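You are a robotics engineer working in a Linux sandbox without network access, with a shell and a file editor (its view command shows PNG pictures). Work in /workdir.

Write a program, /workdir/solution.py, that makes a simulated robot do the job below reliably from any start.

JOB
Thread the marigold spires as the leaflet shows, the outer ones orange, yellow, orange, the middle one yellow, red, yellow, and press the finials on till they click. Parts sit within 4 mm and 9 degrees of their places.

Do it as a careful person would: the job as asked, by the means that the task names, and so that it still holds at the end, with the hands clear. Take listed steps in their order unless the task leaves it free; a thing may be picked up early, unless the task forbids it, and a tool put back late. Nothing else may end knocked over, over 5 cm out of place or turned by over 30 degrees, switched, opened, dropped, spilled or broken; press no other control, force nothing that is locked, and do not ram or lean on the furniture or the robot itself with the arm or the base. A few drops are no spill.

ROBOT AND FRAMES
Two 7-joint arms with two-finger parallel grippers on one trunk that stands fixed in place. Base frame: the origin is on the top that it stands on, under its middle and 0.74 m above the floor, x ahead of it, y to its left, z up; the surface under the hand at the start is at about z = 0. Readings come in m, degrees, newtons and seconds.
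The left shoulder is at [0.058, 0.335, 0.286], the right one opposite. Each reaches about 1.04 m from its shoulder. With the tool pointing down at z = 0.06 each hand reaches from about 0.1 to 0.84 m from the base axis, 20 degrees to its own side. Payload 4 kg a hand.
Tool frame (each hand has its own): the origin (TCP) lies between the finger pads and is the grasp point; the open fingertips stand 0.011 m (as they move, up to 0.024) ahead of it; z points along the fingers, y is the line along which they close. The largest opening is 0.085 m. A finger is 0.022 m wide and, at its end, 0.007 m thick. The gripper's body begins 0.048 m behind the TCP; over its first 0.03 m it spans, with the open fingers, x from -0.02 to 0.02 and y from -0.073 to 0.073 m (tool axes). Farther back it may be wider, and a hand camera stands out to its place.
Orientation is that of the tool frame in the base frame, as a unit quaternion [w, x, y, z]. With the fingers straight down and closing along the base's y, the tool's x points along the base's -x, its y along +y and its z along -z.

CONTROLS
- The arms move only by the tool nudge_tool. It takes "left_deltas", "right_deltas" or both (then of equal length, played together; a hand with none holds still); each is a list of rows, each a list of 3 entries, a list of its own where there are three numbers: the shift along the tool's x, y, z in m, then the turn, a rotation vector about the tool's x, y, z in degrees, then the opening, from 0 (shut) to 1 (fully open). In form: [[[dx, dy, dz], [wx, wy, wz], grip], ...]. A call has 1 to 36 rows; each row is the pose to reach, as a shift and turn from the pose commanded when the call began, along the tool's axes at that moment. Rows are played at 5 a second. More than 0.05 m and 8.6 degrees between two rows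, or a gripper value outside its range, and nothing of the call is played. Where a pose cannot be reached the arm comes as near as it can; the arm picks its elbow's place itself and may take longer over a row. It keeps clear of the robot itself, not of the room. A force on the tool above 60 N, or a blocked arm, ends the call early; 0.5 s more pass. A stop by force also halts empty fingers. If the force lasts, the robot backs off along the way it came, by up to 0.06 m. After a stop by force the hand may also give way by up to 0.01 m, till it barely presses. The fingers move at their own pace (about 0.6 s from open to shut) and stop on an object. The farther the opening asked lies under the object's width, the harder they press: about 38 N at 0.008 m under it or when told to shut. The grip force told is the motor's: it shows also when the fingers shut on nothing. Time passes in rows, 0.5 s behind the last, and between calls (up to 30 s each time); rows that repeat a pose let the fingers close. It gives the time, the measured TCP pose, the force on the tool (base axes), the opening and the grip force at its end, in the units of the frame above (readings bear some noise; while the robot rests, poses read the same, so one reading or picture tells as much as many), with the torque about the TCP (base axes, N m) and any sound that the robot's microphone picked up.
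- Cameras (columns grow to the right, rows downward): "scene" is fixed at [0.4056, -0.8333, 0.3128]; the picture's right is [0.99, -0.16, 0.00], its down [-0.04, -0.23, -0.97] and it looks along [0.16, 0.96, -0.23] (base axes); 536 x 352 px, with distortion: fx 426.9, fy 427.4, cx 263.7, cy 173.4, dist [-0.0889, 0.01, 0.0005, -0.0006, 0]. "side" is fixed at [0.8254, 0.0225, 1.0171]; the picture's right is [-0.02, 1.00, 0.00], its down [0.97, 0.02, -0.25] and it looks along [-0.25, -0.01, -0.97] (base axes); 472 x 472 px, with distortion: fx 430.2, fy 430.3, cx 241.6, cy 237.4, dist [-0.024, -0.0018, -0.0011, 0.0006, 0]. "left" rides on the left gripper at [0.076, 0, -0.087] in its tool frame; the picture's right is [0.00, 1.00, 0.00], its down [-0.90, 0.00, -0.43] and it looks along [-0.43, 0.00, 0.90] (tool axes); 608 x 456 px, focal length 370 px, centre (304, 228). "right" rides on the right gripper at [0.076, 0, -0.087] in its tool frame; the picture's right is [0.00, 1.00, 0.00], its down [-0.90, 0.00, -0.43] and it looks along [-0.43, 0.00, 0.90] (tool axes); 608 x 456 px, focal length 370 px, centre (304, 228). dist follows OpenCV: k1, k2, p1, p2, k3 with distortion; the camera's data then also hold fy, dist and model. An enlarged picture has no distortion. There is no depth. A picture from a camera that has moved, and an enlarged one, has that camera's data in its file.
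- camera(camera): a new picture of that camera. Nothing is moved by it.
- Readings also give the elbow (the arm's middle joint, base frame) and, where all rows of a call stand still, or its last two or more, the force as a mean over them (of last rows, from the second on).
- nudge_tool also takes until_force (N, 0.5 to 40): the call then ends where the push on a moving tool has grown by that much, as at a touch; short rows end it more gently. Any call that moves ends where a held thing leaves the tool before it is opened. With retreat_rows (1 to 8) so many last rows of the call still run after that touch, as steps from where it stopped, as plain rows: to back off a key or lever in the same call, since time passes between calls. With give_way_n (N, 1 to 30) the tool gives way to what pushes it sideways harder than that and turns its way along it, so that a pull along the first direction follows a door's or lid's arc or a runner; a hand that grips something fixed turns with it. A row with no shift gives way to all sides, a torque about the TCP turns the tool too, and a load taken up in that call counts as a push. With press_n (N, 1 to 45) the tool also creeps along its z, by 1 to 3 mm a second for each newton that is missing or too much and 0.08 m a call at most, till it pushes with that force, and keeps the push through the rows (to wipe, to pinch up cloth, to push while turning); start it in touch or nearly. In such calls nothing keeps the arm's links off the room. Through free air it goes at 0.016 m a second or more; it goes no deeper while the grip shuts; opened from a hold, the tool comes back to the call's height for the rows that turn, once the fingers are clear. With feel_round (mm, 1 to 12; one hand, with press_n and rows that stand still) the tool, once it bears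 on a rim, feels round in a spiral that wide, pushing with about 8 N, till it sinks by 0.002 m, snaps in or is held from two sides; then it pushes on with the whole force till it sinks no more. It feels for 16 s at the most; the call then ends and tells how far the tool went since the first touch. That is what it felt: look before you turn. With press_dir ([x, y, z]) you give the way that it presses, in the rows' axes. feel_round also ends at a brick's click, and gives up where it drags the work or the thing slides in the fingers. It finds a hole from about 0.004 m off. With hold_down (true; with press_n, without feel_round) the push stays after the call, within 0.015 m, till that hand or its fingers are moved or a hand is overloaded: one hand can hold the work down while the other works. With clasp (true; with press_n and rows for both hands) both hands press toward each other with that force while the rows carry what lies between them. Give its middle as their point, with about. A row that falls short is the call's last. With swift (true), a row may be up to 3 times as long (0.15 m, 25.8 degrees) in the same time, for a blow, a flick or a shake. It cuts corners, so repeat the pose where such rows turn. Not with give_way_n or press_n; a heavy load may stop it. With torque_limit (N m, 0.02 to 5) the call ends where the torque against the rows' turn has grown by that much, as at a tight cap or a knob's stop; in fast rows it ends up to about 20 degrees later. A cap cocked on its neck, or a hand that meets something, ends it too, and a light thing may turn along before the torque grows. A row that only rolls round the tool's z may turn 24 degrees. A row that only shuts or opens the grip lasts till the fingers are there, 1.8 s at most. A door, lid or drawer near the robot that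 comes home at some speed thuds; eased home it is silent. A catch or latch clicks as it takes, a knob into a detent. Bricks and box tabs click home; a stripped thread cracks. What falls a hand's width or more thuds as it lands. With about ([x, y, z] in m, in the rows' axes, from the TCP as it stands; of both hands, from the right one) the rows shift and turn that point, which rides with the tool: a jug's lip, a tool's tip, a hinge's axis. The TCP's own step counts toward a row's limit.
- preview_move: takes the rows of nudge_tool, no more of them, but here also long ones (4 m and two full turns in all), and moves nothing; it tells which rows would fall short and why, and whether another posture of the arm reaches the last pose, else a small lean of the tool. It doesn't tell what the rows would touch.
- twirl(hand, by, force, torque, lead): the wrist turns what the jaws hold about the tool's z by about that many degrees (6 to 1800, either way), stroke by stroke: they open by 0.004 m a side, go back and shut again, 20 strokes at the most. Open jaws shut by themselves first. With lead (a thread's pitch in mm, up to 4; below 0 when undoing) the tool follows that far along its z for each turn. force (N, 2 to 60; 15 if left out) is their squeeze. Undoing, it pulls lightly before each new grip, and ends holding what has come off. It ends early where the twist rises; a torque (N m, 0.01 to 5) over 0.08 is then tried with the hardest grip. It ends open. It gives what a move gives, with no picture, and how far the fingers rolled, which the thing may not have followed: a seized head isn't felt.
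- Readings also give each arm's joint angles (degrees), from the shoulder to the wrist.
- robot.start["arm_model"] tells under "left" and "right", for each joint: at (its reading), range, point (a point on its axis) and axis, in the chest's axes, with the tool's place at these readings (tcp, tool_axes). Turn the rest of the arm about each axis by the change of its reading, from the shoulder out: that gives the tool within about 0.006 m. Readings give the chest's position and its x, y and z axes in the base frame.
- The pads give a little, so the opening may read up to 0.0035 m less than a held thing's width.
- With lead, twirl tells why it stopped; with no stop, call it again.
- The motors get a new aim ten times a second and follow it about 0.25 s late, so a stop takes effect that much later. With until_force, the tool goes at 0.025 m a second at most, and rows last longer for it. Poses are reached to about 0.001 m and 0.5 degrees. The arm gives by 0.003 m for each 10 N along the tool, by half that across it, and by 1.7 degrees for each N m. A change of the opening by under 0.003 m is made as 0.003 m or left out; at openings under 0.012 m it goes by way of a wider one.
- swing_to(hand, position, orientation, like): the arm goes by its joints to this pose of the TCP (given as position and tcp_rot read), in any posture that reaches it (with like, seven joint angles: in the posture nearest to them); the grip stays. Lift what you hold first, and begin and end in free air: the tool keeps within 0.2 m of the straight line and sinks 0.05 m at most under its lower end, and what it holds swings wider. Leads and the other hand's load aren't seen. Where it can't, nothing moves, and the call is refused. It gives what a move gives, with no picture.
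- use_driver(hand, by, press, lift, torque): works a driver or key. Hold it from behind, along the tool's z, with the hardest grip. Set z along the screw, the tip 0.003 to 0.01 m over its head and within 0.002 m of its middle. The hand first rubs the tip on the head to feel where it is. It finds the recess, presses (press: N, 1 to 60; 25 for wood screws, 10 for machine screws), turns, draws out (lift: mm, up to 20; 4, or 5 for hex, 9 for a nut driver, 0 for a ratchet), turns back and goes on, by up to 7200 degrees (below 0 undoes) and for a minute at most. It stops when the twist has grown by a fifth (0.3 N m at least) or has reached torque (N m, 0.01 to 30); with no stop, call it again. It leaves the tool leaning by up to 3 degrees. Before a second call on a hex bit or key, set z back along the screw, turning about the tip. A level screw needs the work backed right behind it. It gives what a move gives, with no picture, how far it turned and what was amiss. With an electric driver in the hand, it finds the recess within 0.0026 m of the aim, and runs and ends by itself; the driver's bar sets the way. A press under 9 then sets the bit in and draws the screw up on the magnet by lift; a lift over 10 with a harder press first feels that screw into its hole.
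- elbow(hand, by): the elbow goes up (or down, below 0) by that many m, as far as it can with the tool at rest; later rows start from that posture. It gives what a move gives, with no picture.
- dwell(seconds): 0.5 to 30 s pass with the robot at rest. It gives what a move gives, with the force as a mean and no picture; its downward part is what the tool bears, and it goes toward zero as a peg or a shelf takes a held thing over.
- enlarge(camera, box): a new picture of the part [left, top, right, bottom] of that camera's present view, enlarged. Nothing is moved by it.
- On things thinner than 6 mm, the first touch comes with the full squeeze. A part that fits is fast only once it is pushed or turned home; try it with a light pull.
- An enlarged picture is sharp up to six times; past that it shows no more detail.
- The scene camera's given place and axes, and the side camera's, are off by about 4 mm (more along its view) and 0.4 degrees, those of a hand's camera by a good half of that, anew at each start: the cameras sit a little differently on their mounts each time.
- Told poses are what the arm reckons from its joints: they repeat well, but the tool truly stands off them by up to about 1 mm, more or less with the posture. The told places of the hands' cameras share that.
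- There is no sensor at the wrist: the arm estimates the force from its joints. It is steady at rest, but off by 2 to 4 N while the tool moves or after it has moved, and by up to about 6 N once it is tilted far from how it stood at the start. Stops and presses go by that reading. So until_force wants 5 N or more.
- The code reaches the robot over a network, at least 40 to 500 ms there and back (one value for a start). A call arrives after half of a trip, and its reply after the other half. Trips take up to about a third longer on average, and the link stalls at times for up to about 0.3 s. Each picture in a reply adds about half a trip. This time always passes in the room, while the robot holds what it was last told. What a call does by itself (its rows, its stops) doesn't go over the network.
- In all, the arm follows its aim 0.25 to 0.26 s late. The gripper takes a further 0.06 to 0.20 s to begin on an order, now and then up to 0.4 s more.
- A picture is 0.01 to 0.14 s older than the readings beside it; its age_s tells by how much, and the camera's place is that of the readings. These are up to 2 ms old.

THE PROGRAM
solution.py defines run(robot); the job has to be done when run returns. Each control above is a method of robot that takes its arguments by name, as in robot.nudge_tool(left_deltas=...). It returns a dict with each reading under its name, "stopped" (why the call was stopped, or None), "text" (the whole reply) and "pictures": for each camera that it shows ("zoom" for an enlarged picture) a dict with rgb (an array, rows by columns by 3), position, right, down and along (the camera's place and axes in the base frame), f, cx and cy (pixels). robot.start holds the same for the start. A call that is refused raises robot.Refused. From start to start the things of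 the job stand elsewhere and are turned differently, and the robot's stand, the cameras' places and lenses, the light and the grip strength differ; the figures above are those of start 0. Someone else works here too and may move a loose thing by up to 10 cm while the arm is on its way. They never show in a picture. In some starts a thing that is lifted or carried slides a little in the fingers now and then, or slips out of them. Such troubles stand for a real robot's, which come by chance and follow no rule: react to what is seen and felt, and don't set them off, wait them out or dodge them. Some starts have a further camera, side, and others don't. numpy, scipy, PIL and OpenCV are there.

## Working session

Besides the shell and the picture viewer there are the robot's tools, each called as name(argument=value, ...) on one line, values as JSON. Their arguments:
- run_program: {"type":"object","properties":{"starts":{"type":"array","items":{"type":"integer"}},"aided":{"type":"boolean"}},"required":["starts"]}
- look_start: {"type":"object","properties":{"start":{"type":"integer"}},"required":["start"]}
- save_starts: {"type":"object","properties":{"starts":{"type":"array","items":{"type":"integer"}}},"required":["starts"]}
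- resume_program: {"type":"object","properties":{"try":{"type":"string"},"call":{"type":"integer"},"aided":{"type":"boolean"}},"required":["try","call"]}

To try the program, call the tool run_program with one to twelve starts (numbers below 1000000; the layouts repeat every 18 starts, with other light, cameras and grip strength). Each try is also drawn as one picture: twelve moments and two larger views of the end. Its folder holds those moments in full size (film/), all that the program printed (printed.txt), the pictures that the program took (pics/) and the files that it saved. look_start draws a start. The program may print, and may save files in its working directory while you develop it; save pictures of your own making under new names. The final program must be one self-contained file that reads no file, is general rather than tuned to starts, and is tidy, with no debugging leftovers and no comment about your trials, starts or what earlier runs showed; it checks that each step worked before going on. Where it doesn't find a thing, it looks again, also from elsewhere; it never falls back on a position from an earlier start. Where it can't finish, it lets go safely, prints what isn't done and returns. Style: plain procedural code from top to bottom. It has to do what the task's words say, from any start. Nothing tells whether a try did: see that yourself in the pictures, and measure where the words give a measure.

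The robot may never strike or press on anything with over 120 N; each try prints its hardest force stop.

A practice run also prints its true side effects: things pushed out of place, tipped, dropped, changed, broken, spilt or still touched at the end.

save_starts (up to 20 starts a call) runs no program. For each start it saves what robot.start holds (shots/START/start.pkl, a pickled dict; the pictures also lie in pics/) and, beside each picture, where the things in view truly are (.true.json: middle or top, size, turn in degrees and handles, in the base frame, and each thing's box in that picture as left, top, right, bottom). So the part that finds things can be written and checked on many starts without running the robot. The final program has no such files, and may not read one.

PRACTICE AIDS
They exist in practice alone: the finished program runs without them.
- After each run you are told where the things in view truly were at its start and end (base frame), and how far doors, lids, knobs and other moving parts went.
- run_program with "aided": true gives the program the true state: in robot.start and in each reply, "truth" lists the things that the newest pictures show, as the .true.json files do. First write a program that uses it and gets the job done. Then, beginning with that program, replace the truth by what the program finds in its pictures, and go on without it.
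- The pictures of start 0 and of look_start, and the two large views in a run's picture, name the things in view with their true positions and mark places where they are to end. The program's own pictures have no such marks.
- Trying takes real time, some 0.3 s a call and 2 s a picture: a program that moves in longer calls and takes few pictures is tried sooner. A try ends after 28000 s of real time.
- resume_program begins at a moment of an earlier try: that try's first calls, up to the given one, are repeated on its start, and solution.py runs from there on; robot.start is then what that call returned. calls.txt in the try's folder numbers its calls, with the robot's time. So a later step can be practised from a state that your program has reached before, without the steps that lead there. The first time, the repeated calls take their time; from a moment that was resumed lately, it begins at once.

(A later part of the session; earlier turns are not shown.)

```bash
cd /workdir; md5sum solution.py dev/final_a.py; cat dev/build.sh; cat dev/ed.py; cat dev/p6_job.py
```

```text
af955500891b3736308b3656222dd2f7  solution.py
af955500891b3736308b3656222dd2f7  dev/final_a.py
#!/bin/bash
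# build.sh [final|survey|dev]
cd /workdir
if [ "$1" = final ]; then cat dev/p[0-9]_*.py | grep -v '# dev$' | python3 -c "
import sys,re
print(re.sub(r'\n{4,}','\n\n\n',sys.stdin.read()).rstrip())" > ${2:-solution.py}
else (cat dev/p[0-9]_*.py; echo "STAGE = '$1'"; [ "$1" = test ] && cat dev/x_$2.py; true) > solution.py; fi
O=solution.py; [ "$1" = final ] && O=${2:-solution.py}; python3 -m py_compile $O && wc -l $O
def sub(path, old, new, count=1):
    s = open(path).read()
    assert s.count(old) >= 1, (path, old)
    open(path, 'w').write(s.replace(old, new, count))
def between(path, start, end, new):
    s = open(path).read()
    i = s.index(start); j = s.index(end, i) if end else len(s)
    open(path, 'w').write(s[:i] + new + s[j:])
H,P1,P2,P3,P4,P5,P6=['/workdir/dev/'+n for n in 'p0_head.py p1_fit.py p2_bench.py p3_plan.py p4_move.py p5_look.py p6_job.py'.split()]
# ---------------------------------------------------------------- the job

def pinching(job, hand):
    """Whether something holds the fingers apart."""
    spare = job.reading[hand + "_opening"] - job.grip[hand] * FULL_OPENING
    return spare > 0.002 and job.reading[hand + "_finger_force"] > 4


def still_holding(job):
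    """Whether the part is still in the fingers; forgets it if not."""
    if job.held is not None and not pinching(job, job.hand):
        log("LOST")  # dev
        job.held = None
    return job.held is not None


def let_go(job):
    if job.held is not None:
        opening, job.held = job.held["grip"]["open"], None
        set_fingers(job, job.hand, opening)


def approach(job, part, rod):
    """Brings open fingers to just short of the part. Gives the grasp, or None."""
    for _ in range(3):
        options, grasp = grasps(job, part, rod) + rough_grasps(job, part), None
        by_hand = [cheapest(option for option in options if option["hand"] == hand)[:10:2] for hand in HANDS]
        for option in cheapest(by_hand[0] + by_hand[1]):
            if not get_ready(job, option["hand"]):
                return None
            job.grip[job.hand] = option["grip"]["open"]
            arrived = travel(job, job.hand, backed_off(option["pose"]),
                             then=[option["pose"], lifted(job, part, option["pose"])])
            if arrived is not None:
                grasp = option if arrived else None
                break
        if grasp is None:
            return None
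        before, part["tried"] = dict(part), grasp["pose"][1]
        if not measure_lying(job, job.hand, part, True):
            return None
        log("grasp", grasp["hand"], "slant", grasp["slant"], "then", grasp["then"], "cost", grasp["cost"], "z", grasp["pose"][1][:, 2], "x", grasp["pose"][1][:, 0])  # dev
        grip = part["grip"] = grasp["grip"]
        poses, bites = grasp_poses(job, part, grip, (align(before["axis"], part["axis"]) @ grasp["pose"][1])[None])
        enough = bites[0] > grip["least_bite"] - (0.0011 if grasp["then"] == "rod" else 1)
        roomy = np.isfinite(awkwardness(job, job.hand, poses, grip["open"], part)[0])
        if enough and roomy and angle(before["axis"], part["axis"]) < 10:
            return dict(grasp, pose=poses[0])
    return None


def close_on(job, hand, part, pose):
    """Goes in round the part and shuts the fingers on it. If that fails, they open and draw back."""
    if not go(job, hand, backed_off(pose, 0.035)):
        return False
    feel_to(job, hand, pose)
    seen = np.linalg.norm(pose_of(job, hand)[0] - pose[0]) < 0.003 and measure(job, hand, part, True)
    if seen and np.linalg.norm(middle(seen) - middle(part)) < 0.006:
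        set_fingers(job, hand, part["grip"]["shut"])
        if pinching(job, hand):
            return True
        set_fingers(job, hand, part["grip"]["open"])
    go(job, hand, backed_off(pose))
    return False


def pick_up(job, part, pose):
    """Grips the part in this pose and lifts it."""
    hand = job.hand
    if not close_on(job, hand, part, pose):
        return False
    job.held = dict(in_tool(part, pose_of(job, hand)), taken_in=pose)
    job.parts = [other for other in job.parts if other is not part]
    go(job, hand, lifted(job, part, pose_of(job, hand)))
    if still_holding(job):
        return True
    set_fingers(job, hand, part["grip"]["open"])
    go(job, hand, backed_off(pose_of(job, hand)))
    return False


def hand_over(job):
    """Passes a part that is held from below to the other hand, which takes it from above."""
    giver, taker = sorted(HANDS, key=lambda hand: hand != job.hand)
    giving, axes = meeting(job, giver, taker)
    job.grip[taker], passed = job.held["grip"]["open"], False
    if (travel(job, giver, backed_off(giving, 0.07)) and travel(job, taker, backed_off((MEETING, axes), 0.14))
            and go(job, giver, giving) and go(job, taker, backed_off((MEETING, axes), 0.08))
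            and still_holding(job) and measure_held(job, giver)):
        part = measure(job, taker, in_base(job.held, pose_of(job, giver)), True)
        if part is not None:
            poses, _ = grasp_poses(job, part, part["grip"], (align(-axes[:, 2], part["axis"]) @ axes)[None])
            passed = close_on(job, taker, part, poses[0])
    if passed:
        let_go(job)
        job.hand, job.held = taker, in_tool(part, pose_of(job, taker))
        go(job, giver, backed_off(pose_of(job, giver), 0.12))
    rest(job, giver if passed else taker)
    log("handover", passed)  # dev
    return passed and still_holding(job)


def sink_to(job, pose):
    """Feels down to about this pose, past chance stops. False if something stays in the way."""
    for _ in range(4):
        feel_to(job, job.hand, pose)
        if pose_of(job, job.hand)[0][2] < pose[0][2] + 0.01:
            return True
    return False


def lay_down(job, rod):
    """Lays the held part on a mat, or else back where it was, to be taken anew. False if that didn't work."""
    hand = job.hand
    for attempt in range(4):
        if not still_holding(job):
            break
        back = job.held["taken_in"]
        options = layings(job, rod)[attempt:] if attempt < 2 else [[shifted(back, 0.04 * UP), back]]
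        poses = travel_to_any(job, hand, options)
        if poses and still_holding(job) and sink_to(job, poses[1]):
            part = in_base(job.held, pose_of(job, hand))
            let_go(job)
            go(job, hand, backed_off(pose_of(job, hand)))
            job.parts.append(dict(kind=part["kind"], foot=middle(part) * [1, 1, 0] + MAT[2] * UP, axis=UP, score=2))
            return True
    return False


def line_up(job, rod):
    """Measures the held part and the rod and brings the bore just over the tip. Gives the pose to let go in."""
    hand = job.hand
    options = sorted(placings(job, hand, job.held, rod),
                     key=lambda option: option[0] + turn_between(pose_of(job, hand)[1], option[1]) / 150
                     + 5 * sum(turn_between(failed, option[1]) < 25 for failed in rod["failed"]))
    poses = travel_to_any(job, hand, [rod_poses(job.held, rod, rotation) for _, rotation in options], rod)
    if not (still_holding(job) and poses and measure_held(job, hand)):
        return None
    rotation, poses = poses[0][1], rod_poses(job.held, rod, poses[0][1])
    if turn_between(rotation, poses[0][1]) > 12:
        return None
    rod["failed"].append(rotation)
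    first = sight_rod(job, hand, rod)
    second = go(job, hand, poses[1], until_force=15) and sight_rod(job, hand, rod)
    if not (first and second and locate_rod(rod, first + second)):
        job.plinth_moved = bool(first) == bool(second)
        return None
    for _ in range(4):
        here, (over, last) = pose_of(job, hand), rod_poses(job.held, rod, rotation)[2:]
        if np.linalg.norm(over[0] - here[0]) < 0.0012 and turn_between(over[1], here[1]) < 1.2:
            return last if move(job, {hand: [over]}) else None
        level = shifted(over, max(here[0][2] - over[0][2], 0) * UP)
        move(job, {hand: sweep(here, level, step=0.03) + sweep(level, over, step=0.015) + [over]})
        if not (still_holding(job) and measure_held(job, hand)):
            return None
    return None


def lower(job, rod, last):
    """Lowers the held part over the rod; False, and back above it, unless the tip has gone into the bore."""
    hand, start = job.hand, pose_of(job, job.hand)
    least_depth = 0.0035 if job.held["kind"] == "finial" else 0.012
    for _ in range(3):
        if feel_to(job, hand, last) or not still_holding(job):
            return True
        depth = rod["tip"][2] - in_base(job.held, pose_of(job, hand))["foot"][2]
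        log("stopped at depth", depth * 1000)  # dev
        if job.held["kind"] == "finial" or depth < 0.003:
            break
    if depth < least_depth:
        go(job, hand, shifted(start, 0.01 * UP))
    return depth >= least_depth


def clicked(job):
    return "snap" in job.heard or "click" in job.heard


def press(job, most_force):
    """Presses straight down in short steps till there is a click, that force is reached or the hand sinks too far.

    The arm gives under the load, so each step makes up for its sideways drift; the last move takes the load off.
    """
    hand = job.hand
    start, force = pose_of(job, hand)[0], job.reading[hand + "_ft_force"][2]
    commanded = start
    for _ in range(22):
        here = pose_of(job, hand)
        if clicked(job) or job.reading[hand + "_ft_force"][2] - force > most_force or here[0][2] < start[2] - 0.008:
            break
        step = np.append(start[:2] - here[0][:2], -0.002)
        move(job, {hand: [shifted(here, step)] * 2})
        commanded = commanded + step
    here = pose_of(job, hand)
    move(job, {hand: sweep(here, shifted(here, here[0] - commanded))})


def press_with_palm(job, rod):
    """Presses a finial that sits on its rod home with the palm of the open hand."""
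    hand = job.hand
    job.grip[hand] = 1.0
    options = [[(rod["tip"] + rise * UP, rotation) for rise in (0.07, -0.025)]
               for rotation in pointing_down(np.arange(0, 360, 10))]
    costs = [awkwardness(job, hand, poses, 1.0, rod).max() for poses in options]
    poses = travel_to_any(job, hand, [options[i] for i in np.argsort(costs) if np.isfinite(costs[i])])
    if poses:
        if not feel_to(job, hand, poses[1]):
            press(job, 48)
        go(job, hand, poses[0])


def sits_on(job, rod, kind):
    """Draws the open hand back and looks whether a part of that kind sits on top of the spire."""
    hand, here = job.hand, pose_of(job, job.hand)
    seated = dict(kind=kind, foot=rod["tip"] * [1, 1, 0] + stack_top(rod) * UP, axis=UP)
    if kind != "finial":
        go(job, hand, shifted(here, max(ROD_TIP + 0.05 - here[0][2], 0) * UP))
        return shows_colour(close_up(job, hand, middle(seated), 0.1), seated)
    go(job, hand, backed_off(here))
    seen = measure(job, hand, seated, True)
    return seen is not None and np.linalg.norm(middle(seen) - middle(seated)) < 0.012


def put_on(job, rod):
    """Puts the held part on the rod and checks it there. If that fails, the part may still be held."""
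    hand, kind = job.hand, job.held["kind"]
    for _ in range(5):
        last, job.heard = line_up(job, rod), ""
        if last is not None and lower(job, rod, last):
            if kind == "finial" and still_holding(job):
                press(job, 42)
            job.held = None
        if job.plinth_moved or not still_holding(job):
            break
    if still_holding(job) or np.linalg.norm(pose_of(job, hand)[0] - rod["tip"]) > 0.055:
        return False
    set_fingers(job, hand, SHAPES[kind]["open"])
    if not sits_on(job, rod, kind):
        return False
    for _ in range(2):
        if kind == "finial" and not clicked(job):
            press_with_palm(job, rod)
    rod.update(parts=rod["parts"] + [kind], clicked=kind == "finial" and clicked(job), failed=[])
    return True


def troubles_near(job, part):
    """For each earlier failure at this spot the orientation of the grasp; None if it never came to one."""
    return [tried for place, tried in job.troubles if np.linalg.norm((place - middle(part))[:2]) < 0.02]


def promise(job, part):
    return part["score"] - sum(2 if tried is None else 0.3 for tried in troubles_near(job, part))


def thread(job, kind, rod):
    """Gets one part of that kind onto the rod, looking again whenever something isn't as expected."""
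    for _ in range(16):
        parts = [part for part in job.parts if part["kind"] == kind]
        if parts:
            part = max(parts, key=lambda part: promise(job, part))
            log("=== ", kind, "rod", rod["tip"], "from", part["foot"])  # dev
            part["failed"] = [tried for tried in troubles_near(job, part) if tried is not None]
            grasp = inspect(job, part) and approach(job, part, rod)
            then = grasp and pick_up(job, part, grasp["pose"]) and grasp["then"]
            if (then == "rod" or then == "hand" and hand_over(job)) and put_on(job, rod):
                return
            if then != "mat":
                job.troubles.append((middle(part), part.get("tried")))
            if lay_down(job, rod) and not job.plinth_moved:
                continue
            if still_holding(job):
                raise Stuck(f"no place to lay down a part ({kind})")
        survey(job)
    raise Stuck(f"no part ({kind}) could be got onto its rod")


def take_off(job, rod):
    """Takes the top part off a rod, if it is still there, and lays it on a mat."""
    parts, rod["parts"] = rod["parts"], rod["parts"][:-1]
    part = dict(kind=parts[-1], foot=rod["tip"] * [1, 1, 0] + stack_top(rod) * UP, axis=UP)
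    log("=== take off", part["kind"], part["foot"])  # dev
    if inspect(job, part, known=True):
        grasp = approach(job, part, rod)
        if not (grasp and pick_up(job, part, grasp["pose"])):
            rod["parts"] = parts
        elif not lay_down(job, rod) and still_holding(job):
            raise Stuck(f"no place to lay down a part ({part['kind']})")


def put_right(job, rod):
    """Checks a threaded spire. If a part is out of place, strips it down to there and threads it anew."""
    wanted = rod["parts"]
    for attempt in range(8):
        shown = look_over(job, rod)
        if shown is not None:
            rod["parts"] = shown
            if shown == wanted[:len(shown)]:
                break
        if attempt == 0:
            survey(job)  # it may only be that the plinth was moved
        else:
            take_off(job, rod)
    else:
        raise Stuck("a spire could not be put right")
    if rod["parts"] != wanted:
        survey(job)
    for kind in wanted[len(rod["parts"]):]:
        thread(job, kind, rod)


def run(robot):
    job = SimpleNamespace(
        robot=robot, reading=robot.start, heard="", hand=None, held=None, grip=dict.fromkeys(HANDS, 1.0),
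        gains={}, camera_error={}, surveys=0, troubles=[], plinth=None, leaflet=None, mats=[], parts=[],
        rods=[dict(tip=None, parts=[], clicked=False, failed=[]) for _ in range(3)], plinth_moved=False)
    job.lenses = {hand: lens_in_tool(job, hand) for hand in HANDS}
    try:
        for hand in HANDS:
            rest(job, hand)
        while job.leaflet is None:
            if job.surveys == 3:
                raise Stuck("the plinth or the leaflet was not found")
            survey(job)
        if STAGE == "survey": return  # dev
        for hand in HANDS:
            get_ready(job, hand)
        if STAGE == "test" and not test(job): return  # dev
        for layer in LAYERS:
            if STAGE == "leaves" and layer[0] != "leaf": raise Stuck("stage")  # dev
            for kind, rod in zip(layer, job.rods):
                if kind == "finial":
                    put_right(job, rod)
                thread(job, kind, rod)
    except (Stuck, robot.Refused) as reason:
        print("Stopped:", reason)
    if job.hand is not None:
        if not lay_down(job, job.rods[1]) and still_holding(job):
            here = pose_of(job, job.hand)
            sink_to(job, shifted(here, (0.03 - here[0][2]) * UP))
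            let_go(job)
        rest(job, job.hand)
    for number, rod in enumerate(job.rods):
        missing = [layer[number] for layer in LAYERS[len(rod["parts"]):]]
        if missing or not rod["clicked"]:
            print(f"Not done on rod {number + 1}:", ", ".join(missing) or "no click was heard from the finial")
    print("end t=%.0f surveys %d troubles %d" % (job.reading["time"], job.surveys, len(job.troubles)))  # dev
```

```bash
cd /workdir; cat dev/p4_move.py dev/p5_look.py
```

```text
# ---------------------------------------------------------------- moving and looking

def pose_of(job, hand):
    w, x, y, z = job.reading[hand + "_tcp_rot"]
    return np.array(job.reading[hand + "_position"]), Rotation.from_quat([x, y, z, w]).as_matrix()


def rows_for(job, hand, poses):
    place, axes = pose_of(job, hand)
    return [[((position - place) @ axes).tolist(),
             Rotation.from_matrix(axes.T @ rotation).as_rotvec(degrees=True).tolist(), job.grip[hand]]
            for position, rotation in poses]


def notes(job):  # dev
    return [line[:110] for line in job.reading["text"].split("\n") if not line.startswith(("left_", "right_", "chest", "time", "hardest press")) and "joints allow" not in line] or ""  # dev


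def move(job, ways, **guard):
    """Takes each hand named along its poses. False if the robot stopped or fell short."""
    count = max(len(poses) for poses in ways.values())
    for first in range(0, count, 22):
        picks = range(first, min(first + 22, count))
        piece = {hand: [poses[min(i, len(poses) - 1)] for i in picks] for hand, poses in ways.items()}
        job.reading = job.robot.nudge_tool(
            **{hand + "_deltas": rows_for(job, hand, poses) for hand, poses in piece.items()}, **guard)
        job.heard += str(job.reading.get("heard", ""))
        for hand, poses in piece.items():  # dev
            log("move", hand, len(poses), poses[-1][0], "err", ((pose_of(job, hand)[0] - poses[-1][0]) * 1000).round(1), round(turn_between(pose_of(job, hand)[1], poses[-1][1]), 1), "F", job.reading[hand + "_ft_force"], job.reading[hand + "_opening"], job.reading[hand + "_finger_force"], np.round(job.reading[hand + "_joint angles"]).astype(int), "eo=%.2f" % np.linalg.norm(job.reading[hand + "_elbow"] - arm_at(hand, joints_for(hand, [pose_of(job, hand)]))[3][0]), notes(job), "t=%.0f" % job.reading["time"])  # dev
        if job.reading["stopped"] or any(np.linalg.norm(pose_of(job, hand)[0] - poses[-1][0]) > 0.005
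                                         or turn_between(pose_of(job, hand)[1], poses[-1][1]) > 2
                                         for hand, poses in piece.items()):
            return False
    return True


def go(job, hand, goal, step=0.03, **guard):
    """A straight move that settles at its end."""
    return move(job, {hand: sweep(pose_of(job, hand), goal, step=step) + [goal]}, **guard)


def feel_to(job, hand, goal):
    """A slow straight move that ends at a touch; False if it did."""
    return move(job, {hand: sweep(pose_of(job, hand), goal, step=0.005)}, until_force=6.5)


def set_fingers(job, hand, opening):
    job.grip[hand] = opening
    move(job, {hand: [pose_of(job, hand)] * 4})


def joints_of(job, hand):
    return np.array(job.reading[hand + "_joint angles"])


def swing(job, hand, joints):
    """Moves the arm by its joints to this posture, a wide swing in stages. False if the robot wouldn't."""
    start = joints_of(job, hand)
    stages = np.linspace(start, joints, 2 + int(np.abs(joints - start)[:6].max() / 60))[1:]
    for like, place, rotation in zip(stages, *arm_at(hand, stages)[:2]):
        x, y, z, w = Rotation.from_matrix(rotation).as_quat().tolist()
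        before, t0 = joints_of(job, hand), job.reading["time"]  # dev
        try:
            job.reading = job.robot.swing_to(hand=hand, position=place.tolist(), orientation=[w, x, y, z],
                                             like=like.tolist())
        except job.robot.Refused:
            log("REFUSED", hand, place, like.round())  # dev
            return False
        log("swing", hand, place, "err", ((pose_of(job, hand)[0] - place) * 1000).round(1), "dq", (like - before).round().astype(int), "off", (joints_of(job, hand) - like).round().astype(int), "dt=%.1f" % (job.reading["time"] - t0), notes(job), "t=%.0f" % job.reading["time"])  # dev
        if job.reading["stopped"]:
            return False
    return True


def swing_over(job, hand, goal, ignore):
    """Lifts the hand into free air and swings it to over the goal, with the elbow up. False if it can't."""
    ends = [[(length, pose, joints_for(hand, [pose])[0]) for length, pose in perches(job, hand, end, ignore)]
            for end in (pose_of(job, hand), goal)]
    pairs = sorted(itertools.product(*ends), key=lambda pair: pair[0][0] + pair[1][0])
    for most_risk in (0, 1):
        for (_, perch, first), (_, _, last) in pairs:
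            if perch[0][2] > pose_of(job, hand)[0][2] - 0.005 and swing_risk(job, hand, first, last) <= most_risk:
                if np.linalg.norm(perch[0] - pose_of(job, hand)[0]) > 0.005:
                    if not move(job, {hand: sweep(pose_of(job, hand), perch)}):
                        return False
                if swing_risk(job, hand, joints_of(job, hand), last) <= most_risk:
                    log("swing risk", most_risk) if most_risk else None  # dev
                    return swing(job, hand, last)
    return False


def withdraw(job, hand, goal):
    """Swings the hand to a pose in free air; where no way is known, it goes straight up first."""
    if job.leaflet is not None and swing_over(job, hand, goal, None):
        return True
    log("withdraw straight up") if job.leaflet else None  # dev
    here = pose_of(job, hand)
    go(job, hand, shifted(here, max(0.41 - here[0][2], 0) * UP), step=0.044)
    return swing(job, hand, joints_for(hand, [goal])[0])


def travel(job, hand, goal, ignore=None, then=()):
    """Goes to the goal by a free way, if the arm can reach it and the poses after it.

    The last stretch is straight; beside the spires it is slow and stops at a touch.
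    Gives None where the goal is out of reach, else whether the hand arrived.
    """
    here = pose_of(job, hand)
    if (np.linalg.norm(goal[0] - here[0]) > 0.12 or turn_between(here[1], goal[1]) > 25
            or not line_is_free(job, hand, here, goal, ignore)):
        roomy = np.array([0.42, 0.2, 0.36]) * SIDES[hand], pointing_down(180)
        if not (swing_over(job, hand, goal, ignore) or not job.reading["stopped"]
                and withdraw(job, hand, roomy) and swing_over(job, hand, goal, ignore)):
            log("no way", hand, goal[0])  # dev
            return False if job.reading["stopped"] else None
    way = sweep(pose_of(job, hand), goal) + [goal]
    verdict = job.robot.preview_move(**{hand + "_deltas": rows_for(job, hand, way + list(then))})["text"]
    if "every row is in reach" not in verdict:
        log("preview", hand, goal[0], verdict[:300])  # dev
        return None
    free = len(np.trim_zeros(~near_spires(job, hand, joints_for(hand, way)), "b"))
    return move(job, {hand: way[:free]}) and move(job, {hand: way[free:]}, until_force=15)


def travel_to_any(job, hand, options, ignore=None):
    """Travels to the first pose of the first option that can be reached. Gives that option on arrival."""
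    for poses in options[:6]:
        arrived = travel(job, hand, poses[0], ignore, poses[1:])
        if arrived is not None:
            return poses if arrived else None
    return None


def survey_pose(hand, place, variant=0):
    """A pose of the survey; later variants look from a little elsewhere."""
    sign = (0, 1, -1)[variant % 3]
    position = (np.array(place[:3]) + sign * np.array([-0.02, 0.015, 0])) * SIDES[hand]
    return position, pointing_down(180 + 25 * sign, place[3])


def rest(job, hand):
    """Takes the hand up and aside."""
    goal = survey_pose(hand, SURVEY[0])
    if np.linalg.norm(pose_of(job, hand)[0] - goal[0]) > 0.02 or turn_between(pose_of(job, hand)[1], goal[1]) > 5:
        withdraw(job, hand, goal)


def take_turn(job, hand):
    """Makes this the working hand and gets the other one out of its way."""
    if job.hand not in (None, hand):
        rest(job, job.hand)
    job.hand = hand


def developed(job, hand, pic):
    """The picture with its colours balanced and its camera's place corrected."""
    pic = dict(pic, **{key: np.array(pic[key]) for key in ("position", "right", "down", "along")})
    pic["axes"] = np.column_stack([pic["right"], pic["down"], pic["along"]])
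    pic["position"] = pic["position"] + pic["axes"] @ job.camera_error.get(hand, np.zeros(3))
    pic["image"] = (pic["rgb"] * job.gains[hand]).astype(np.float32)
    return pic


def close_up(job, hand, point, field):
    """An enlarged picture of that width of field around the point."""
    place, axes = pose_of(job, hand)
    lens = job.lenses[hand]
    centre = project(lens, (point - place) @ axes)
    size = np.array(lens["rgb"].shape[1::-1])
    half = size / 2 * np.clip(field / pixel_size(lens, (point - place) @ axes) / size[0], 1 / 6, 1)
    centre = np.clip(centre, half, size - half)
    frame = np.round([*(centre - half), *(centre + half)]).astype(int).tolist()
    reply = job.robot.enlarge(camera=hand, box=frame)
    job.truth = reply.get("truth")  # dev
    return developed(job, hand, reply["pictures"]["zoom"])


def lens_in_tool(job, hand):
    """The hand camera's data in tool axes."""
    place, axes = pose_of(job, hand)
    pic = job.robot.start["pictures"][hand]
    return dict(pic, position=(pic["position"] - place) @ axes,
                **{key: pic[key] @ axes for key in ("right", "down", "along")})


# ---------------------------------------------------------------- finding things

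def survey(job):
    """Looks the bench over from above and notes the plinth, the mats, the leaflet and the loose parts."""
    if job.hand is not None:
        rest(job, job.hand)
    job.grip = dict.fromkeys(HANDS, 1.0)
    shots = {hand: [] for hand in HANDS}
    for place in SURVEY[1:] + SURVEY[:1]:
        poses = {hand: survey_pose(hand, place, job.surveys * (place != SURVEY[0])) for hand in HANDS}
        move(job, {hand: sweep(pose_of(job, hand), poses[hand]) + [poses[hand]] for hand in HANDS})
        for hand in HANDS:
            shots[hand].append(job.robot.camera(camera=hand)["pictures"][hand])
    job.surveys += 1
    job.gains = job.gains or {hand: colour_gains(shots[hand]) for hand in HANDS}
    pics = [developed(job, hand, pic) for hand in HANDS for pic in shots[hand]]
    plinth = spot_plinth(pics)
    if plinth is not None:
        note_plinth(job, plinth)
    if job.plinth is not None:
        job.leaflet = spot_leaflet(pics, job.plinth) or job.leaflet
    if job.leaflet is not None:
        job.mats = max(spot_mats(pics), job.mats, key=len)
        job.parts = spot_parts(pics, job.leaflet, job.rods)
    log("survey", [(part["kind"], part["foot"][:2].round(3).tolist(), round(float(part["score"]), 2)) for part in job.parts])  # dev


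def note_plinth(job, plinth):
    """Takes over the plinth's place. The rods keep their order; slack is how far off a rod may be found."""
    lengthwise = plinth["axes"][:, 0]
    if job.plinth is not None and lengthwise @ (job.rods[2]["tip"] - job.rods[0]["tip"]) < 0:
        lengthwise = -lengthwise
    job.plinth, job.plinth_moved = plinth, False
    for step, rod in zip((-1, 0, 1), job.rods):
        rod.update(tip=plinth["centre"] * [1, 1, 0] + step * ROD_PITCH * lengthwise + ROD_TIP * UP, slack=0.015)


def sight_rod(job, hand, rod):
    """Two planes through the camera and the rod's tip, each as (picture, normal); none if it isn't seen."""
    pic = close_up(job, hand, rod["tip"], 0.06)
    tip = rod_in(pic, rod["tip"], np.clip(ROD_TIP - stack_top(rod) - 0.001, 0.008, 0.025))
    if tip is None:
        return []
    direction = unit(tip - pic["position"])
    level = unit(np.cross(direction, UP))
    return [(pic, level), (pic, np.cross(direction, level))]


def locate_rod(rod, planes):
    """Moves the rod to where the planes of two sightings meet.

    False where they don't, or do so well off its noted place: that may be a neighbour on a plinth that was moved.
    """
    system = np.array([[*normal, normal @ pic["position"]] for pic, normal in planes]) * [[1], [0.4], [1], [0.4]]
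    tip = np.linalg.lstsq(system[:, :3], system[:, 3], rcond=None)[0]
    log("rod", tip, "moved", (tip - rod["tip"]) * 1000, "miss", np.abs(system @ [*tip, -1]) * 1000)  # dev
    if np.abs(system @ [*tip, -1]).max() > 0.0008:
        # Brass behind the tip can hide its end; the shaft then has to stand just where it was noted.
        return np.abs(system[::2] @ [*rod["tip"], -1]).max() < 0.0006
    if np.linalg.norm(tip - rod["tip"]) > rod["slack"]:
        return False
    rod.update(tip=np.array([*tip[:2], ROD_TIP]), slack=0.007)
    return True


def calibrate(job, hand):
    """Sights a rod from all round: that gives its place and how far the hand's camera sits off its told one."""
    rod = job.rods[2 if "finial" in job.rods[1]["parts"] else 1]
    facing = azimuth(SHOULDER * SIDES[hand] - rod["tip"])
    views = np.array(list(itertools.product(range(-135, 136, 15), (10, 0, -20, -40), (0.085, 0.13))))
    rotations = np.array([pointing_down(facing + yaw, lean) for yaw, lean, _ in views])
    rows, used = [], np.zeros(len(views))
    for yaw, side in ((-110, 0.06), (-55, -0.06), (0, 0.06), (55, -0.06), (110, 0.06)):
        poses = [(rod["tip"] - rotation @ [0, side, far], rotation) for rotation, far in zip(rotations, views[:, 2])]
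        costs = awkwardness(job, hand, poses, job.grip[hand]) + used + np.abs(views - [yaw, 10, 0]) @ [0.04, 0.05, 30]
        options = [[poses[i]] for i in np.argsort(costs) if np.isfinite(costs[i])]
        planes = travel_to_any(job, hand, options[::2]) and sight_rod(job, hand, rod) or []
        rows += [[*normal[:2], *(-normal @ pic["axes"]), normal @ (pic["position"] - ROD_TIP * UP)]
                 for pic, normal in planes]
        used += 4 * (turn_between(pose_of(job, hand)[1], rotations) < 25)
    while len(rows) >= 8:
        system = np.vstack([rows, 0.05 * np.eye(6)[2:5]])
        answer = np.linalg.lstsq(system[:, :5], system[:, 5], rcond=None)[0]
        misses = np.abs(np.array(rows) @ [*answer, -1])
        log("calibrate", hand, len(rows), answer[:2], "shift", (answer[:2] - rod["tip"][:2]) * 1000, answer[2:] * 1000, "miss", misses.max() * 1000)  # dev
        if misses.max() < 0.0007:
            job.camera_error[hand] = answer[2:]
            shift = np.array([*answer[:2], ROD_TIP]) - rod["tip"]
            for other in job.rods:
                other.update(tip=other["tip"] + shift, slack=0.01)
            return True
        rows.pop(misses.argmax())
    return False


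def shows_colour(pic, part):
    """Whether the picture has the part's own colour where its petals or leaves should be."""
    shape = SHAPES[part["kind"]]
    toward = unit(pic["position"] - middle(part))
    pixels = project(pic, rings_of([(0.55 * shape["radius"], 0), (0.7 * shape["radius"], 0)], middle(part), toward)[0])
    share = sample(paints(pic)[part["kind"]].astype(np.float32), pixels[None]).mean()
    log("   colour %.2f" % share)  # dev
    return share > 0.42


def lies_of(kind):
    """The directions that the axis of a loose part may have."""
    if kind == "finial":
        return [heading(yaw, tilt) for yaw in range(0, 360, 20) for tilt in (87, 114, 62)] + [UP]
    counts = {0: 1, 20: 6, 43: 12, 67: 15, 90: 18, 113: 15, 136: 12, 160: 6, 180: 1}
    return [heading(360 * step / count, tilt) for tilt, count in counts.items() for step in range(count)]


def measure(job, hand, part, known):
    """The part with its pose as a close-up shows it, or None. Unless known, it may lie any way.

    A hub seen edge-on can't be measured; there a part of known pose only has to show its colour.
    """
    kind, centre, half = part["kind"], middle(part), SHAPES[part["kind"]]["height"] / 2
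    if kind == "finial" and not known:
        centre = centre * [1, 1, 0] + 0.018 * UP
    pic = close_up(job, hand, centre, 0.085 if known else 0.11)
    guesses = [(centre - half * axis, axis) for axis in [part["axis"]] + ([] if known else lies_of(kind))
               if kind == "finial" or abs(unit(pic["position"] - centre) @ axis) > 0.2]
    if not guesses:
        log("   fit skipped")  # dev
        return part if shows_colour(pic, part) else None
    fit = fit_part(pic, kind, guesses, 0.01 if known else 0.022, 6 if known else 15)
    if fit is None:
        return None
    seen = dict(part, measured=True, **fit)
    log("measure", part["kind"], middle(seen), "tilt %.1f az %.0f" % (angle(seen["axis"], UP), azimuth(seen["axis"])), "truth", min([(round(1000 * float(np.linalg.norm(t["centre"] - middle(seen))), 1), ((middle(seen) - t["centre"]) * 1000).round(1).tolist(), t["tilt"]) for t in job.truth or []], default=""))  # dev
    likely = np.linalg.norm(middle(seen) - centre) < 0.04 and middle(seen)[2] > 0.002
    return seen if likely and (kind == "finial" or shows_colour(pic, seen)) else None


def measure_lying(job, hand, part, known):
    """Renews a loose part's pose from a close-up; a slight tilt is taken for flat. False if it isn't there."""
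    seen = measure(job, hand, part, known)
    if seen is None:
        return False
    if angle(seen["axis"], UP) < 7:
        shown_at = SHAPES[part["kind"]]["outline"][:, 1].mean()
        seen.update(foot=seen["foot"] + shown_at * (seen["axis"] - UP), axis=UP)
    part.update(seen)
    return True


def measure_held(job, hand):
    """Renews the held part's pose in the fingers from a close-up."""
    pose = pose_of(job, hand)
    seen = measure(job, hand, in_base(job.held, pose), True) or measure(job, hand, in_base(job.held, pose), False)
    if seen is not None:
        job.held = in_tool(seen, pose)
        log("held", job.held["foot"] * 1000, job.held["axis"])  # dev
    return seen is not None


def inspect(job, part, known=False):
    """Brings a camera near the part and measures it, and with it any finial beside it.

    A hub that doesn't show is looked for from other sides.
    """
    opening, views = SHAPES[part["kind"]]["open"], list(itertools.product(range(0, 360, 15), (0, 22, -22, -42)))
    rotations = np.array([pointing_down(yaw, lean) for yaw, lean in views])
    poses = [(middle(part) - 0.12 * rotation[:, 2], rotation) for rotation in rotations]
    eyes = unit(rotations @ (job.lenses["left"]["position"] - [0, 0, 0.12]))
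    costs = {hand: awkwardness(job, hand, poses, opening) + np.abs(views)[:, 1] / 10 + 4 * (eyes[:, 2] > 0.98)
             + turn_between(pose_of(job, hand)[1], rotations) / 150 for hand in HANDS}
    for _ in range(5):
        hand = min(HANDS, key=lambda hand: costs[hand].min() + 2 * (hand != job.hand))
        if not np.isfinite(costs[hand].min()) or not get_ready(job, hand):
            return False
        job.grip[hand] = opening
        options = [[poses[i]] for i in np.argsort(costs[hand])[:12:2] if np.isfinite(costs[hand][i])]
        if not travel_to_any(job, hand, options):
            costs[hand][np.argsort(costs[hand])[:24]] = np.inf
            continue
        for other in job.parts:
            if other["kind"] == "finial" and other is not part and not other.get("measured"):
                if np.linalg.norm(other["foot"] - part["foot"]) < 0.08:
                    measure_lying(job, hand, other, False)
        if known and measure_lying(job, hand, part, True) or measure_lying(job, hand, part, False):
            return True
        if part["kind"] == "finial" or not shows_colour(close_up(job, hand, middle(part), 0.11), part):
            return False
        eye = eyes[turn_between(pose_of(job, hand)[1], rotations).argmin()]
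        costs = {hand: costs[hand] + np.maximum(70 - angle(eyes, eye), 0) / 3 for hand in HANDS}
    return False


def shows_stack(pics, rod, stack):
    """Whether each marigold of that stack shows its colour all along the near side of its girth."""
    steps = np.linspace(-0.006, 0.006, 9)
    feet = rod["tip"] * [1, 1, 0] + np.array(list(itertools.product(steps, steps, [PLINTH[2]])))
    tops, shares = np.cumsum([SHAPES[kind]["height"] for kind in stack]), [np.ones(len(feet))]
    for pic in pics:
        masks, spokes = paints(pic), heading(azimuth(pic["position"] - rod["tip"]) + np.arange(-105, 106, 5))
        for kind, top in zip(stack, tops):
            if kind != "leaf":
                girth = feet[:, None] + (top - MARIGOLD["height"] / 2) * UP + MARIGOLD["girth"][0] * spokes
                shares.append(sample(masks[kind].astype(np.float32), project(pic, girth)).mean(axis=1))
    log("   stack", stack, np.array(shares)[1:, np.min(shares, axis=0).argmax()].round(2), (feet[np.min(shares, axis=0).argmax()] - rod["tip"])[:2] * 1000)  # dev
    return np.min(shares, axis=0).max() > 0.75


def look_over(job, rod):
    """Looks at a spire from two sides and gives its parts, one of which may be gone. None if one sits askew."""
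    hand, centre, parts, pics = job.hand, rod["tip"] - 0.06 * UP, rod["parts"], []
    yaws = azimuth(job.plinth["axes"][:, 1]) + np.add.outer([0, 180], np.arange(-50, 51, 10)).ravel()
    rotations = pointing_down(yaws, 30)
    poses = [(centre - 0.15 * rotation[:, 2], rotation) for rotation in rotations]
    costs = awkwardness(job, hand, poses, job.grip[hand]) + turn_between(pose_of(job, hand)[1], rotations) / 150
    for _ in range(2):
        if travel_to_any(job, hand, [[poses[i]] for i in np.argsort(costs) if np.isfinite(costs[i])]):
            pics.append(close_up(job, hand, centre, 0.17))
            log("   fit none: spire picture")  # dev
            costs += 8 * np.abs(rotations[:, :, 1] @ pose_of(job, hand)[1][:, 1])
    stacks = [parts] + [parts[:i] + parts[i + 1:] for i in range(len(parts) - 1)]
    return next((stack for stack in stacks if shows_stack(pics, rod, stack)), None)


def get_ready(job, hand):
    take_turn(job, hand)
    return hand in job.camera_error or calibrate(job, hand)
```

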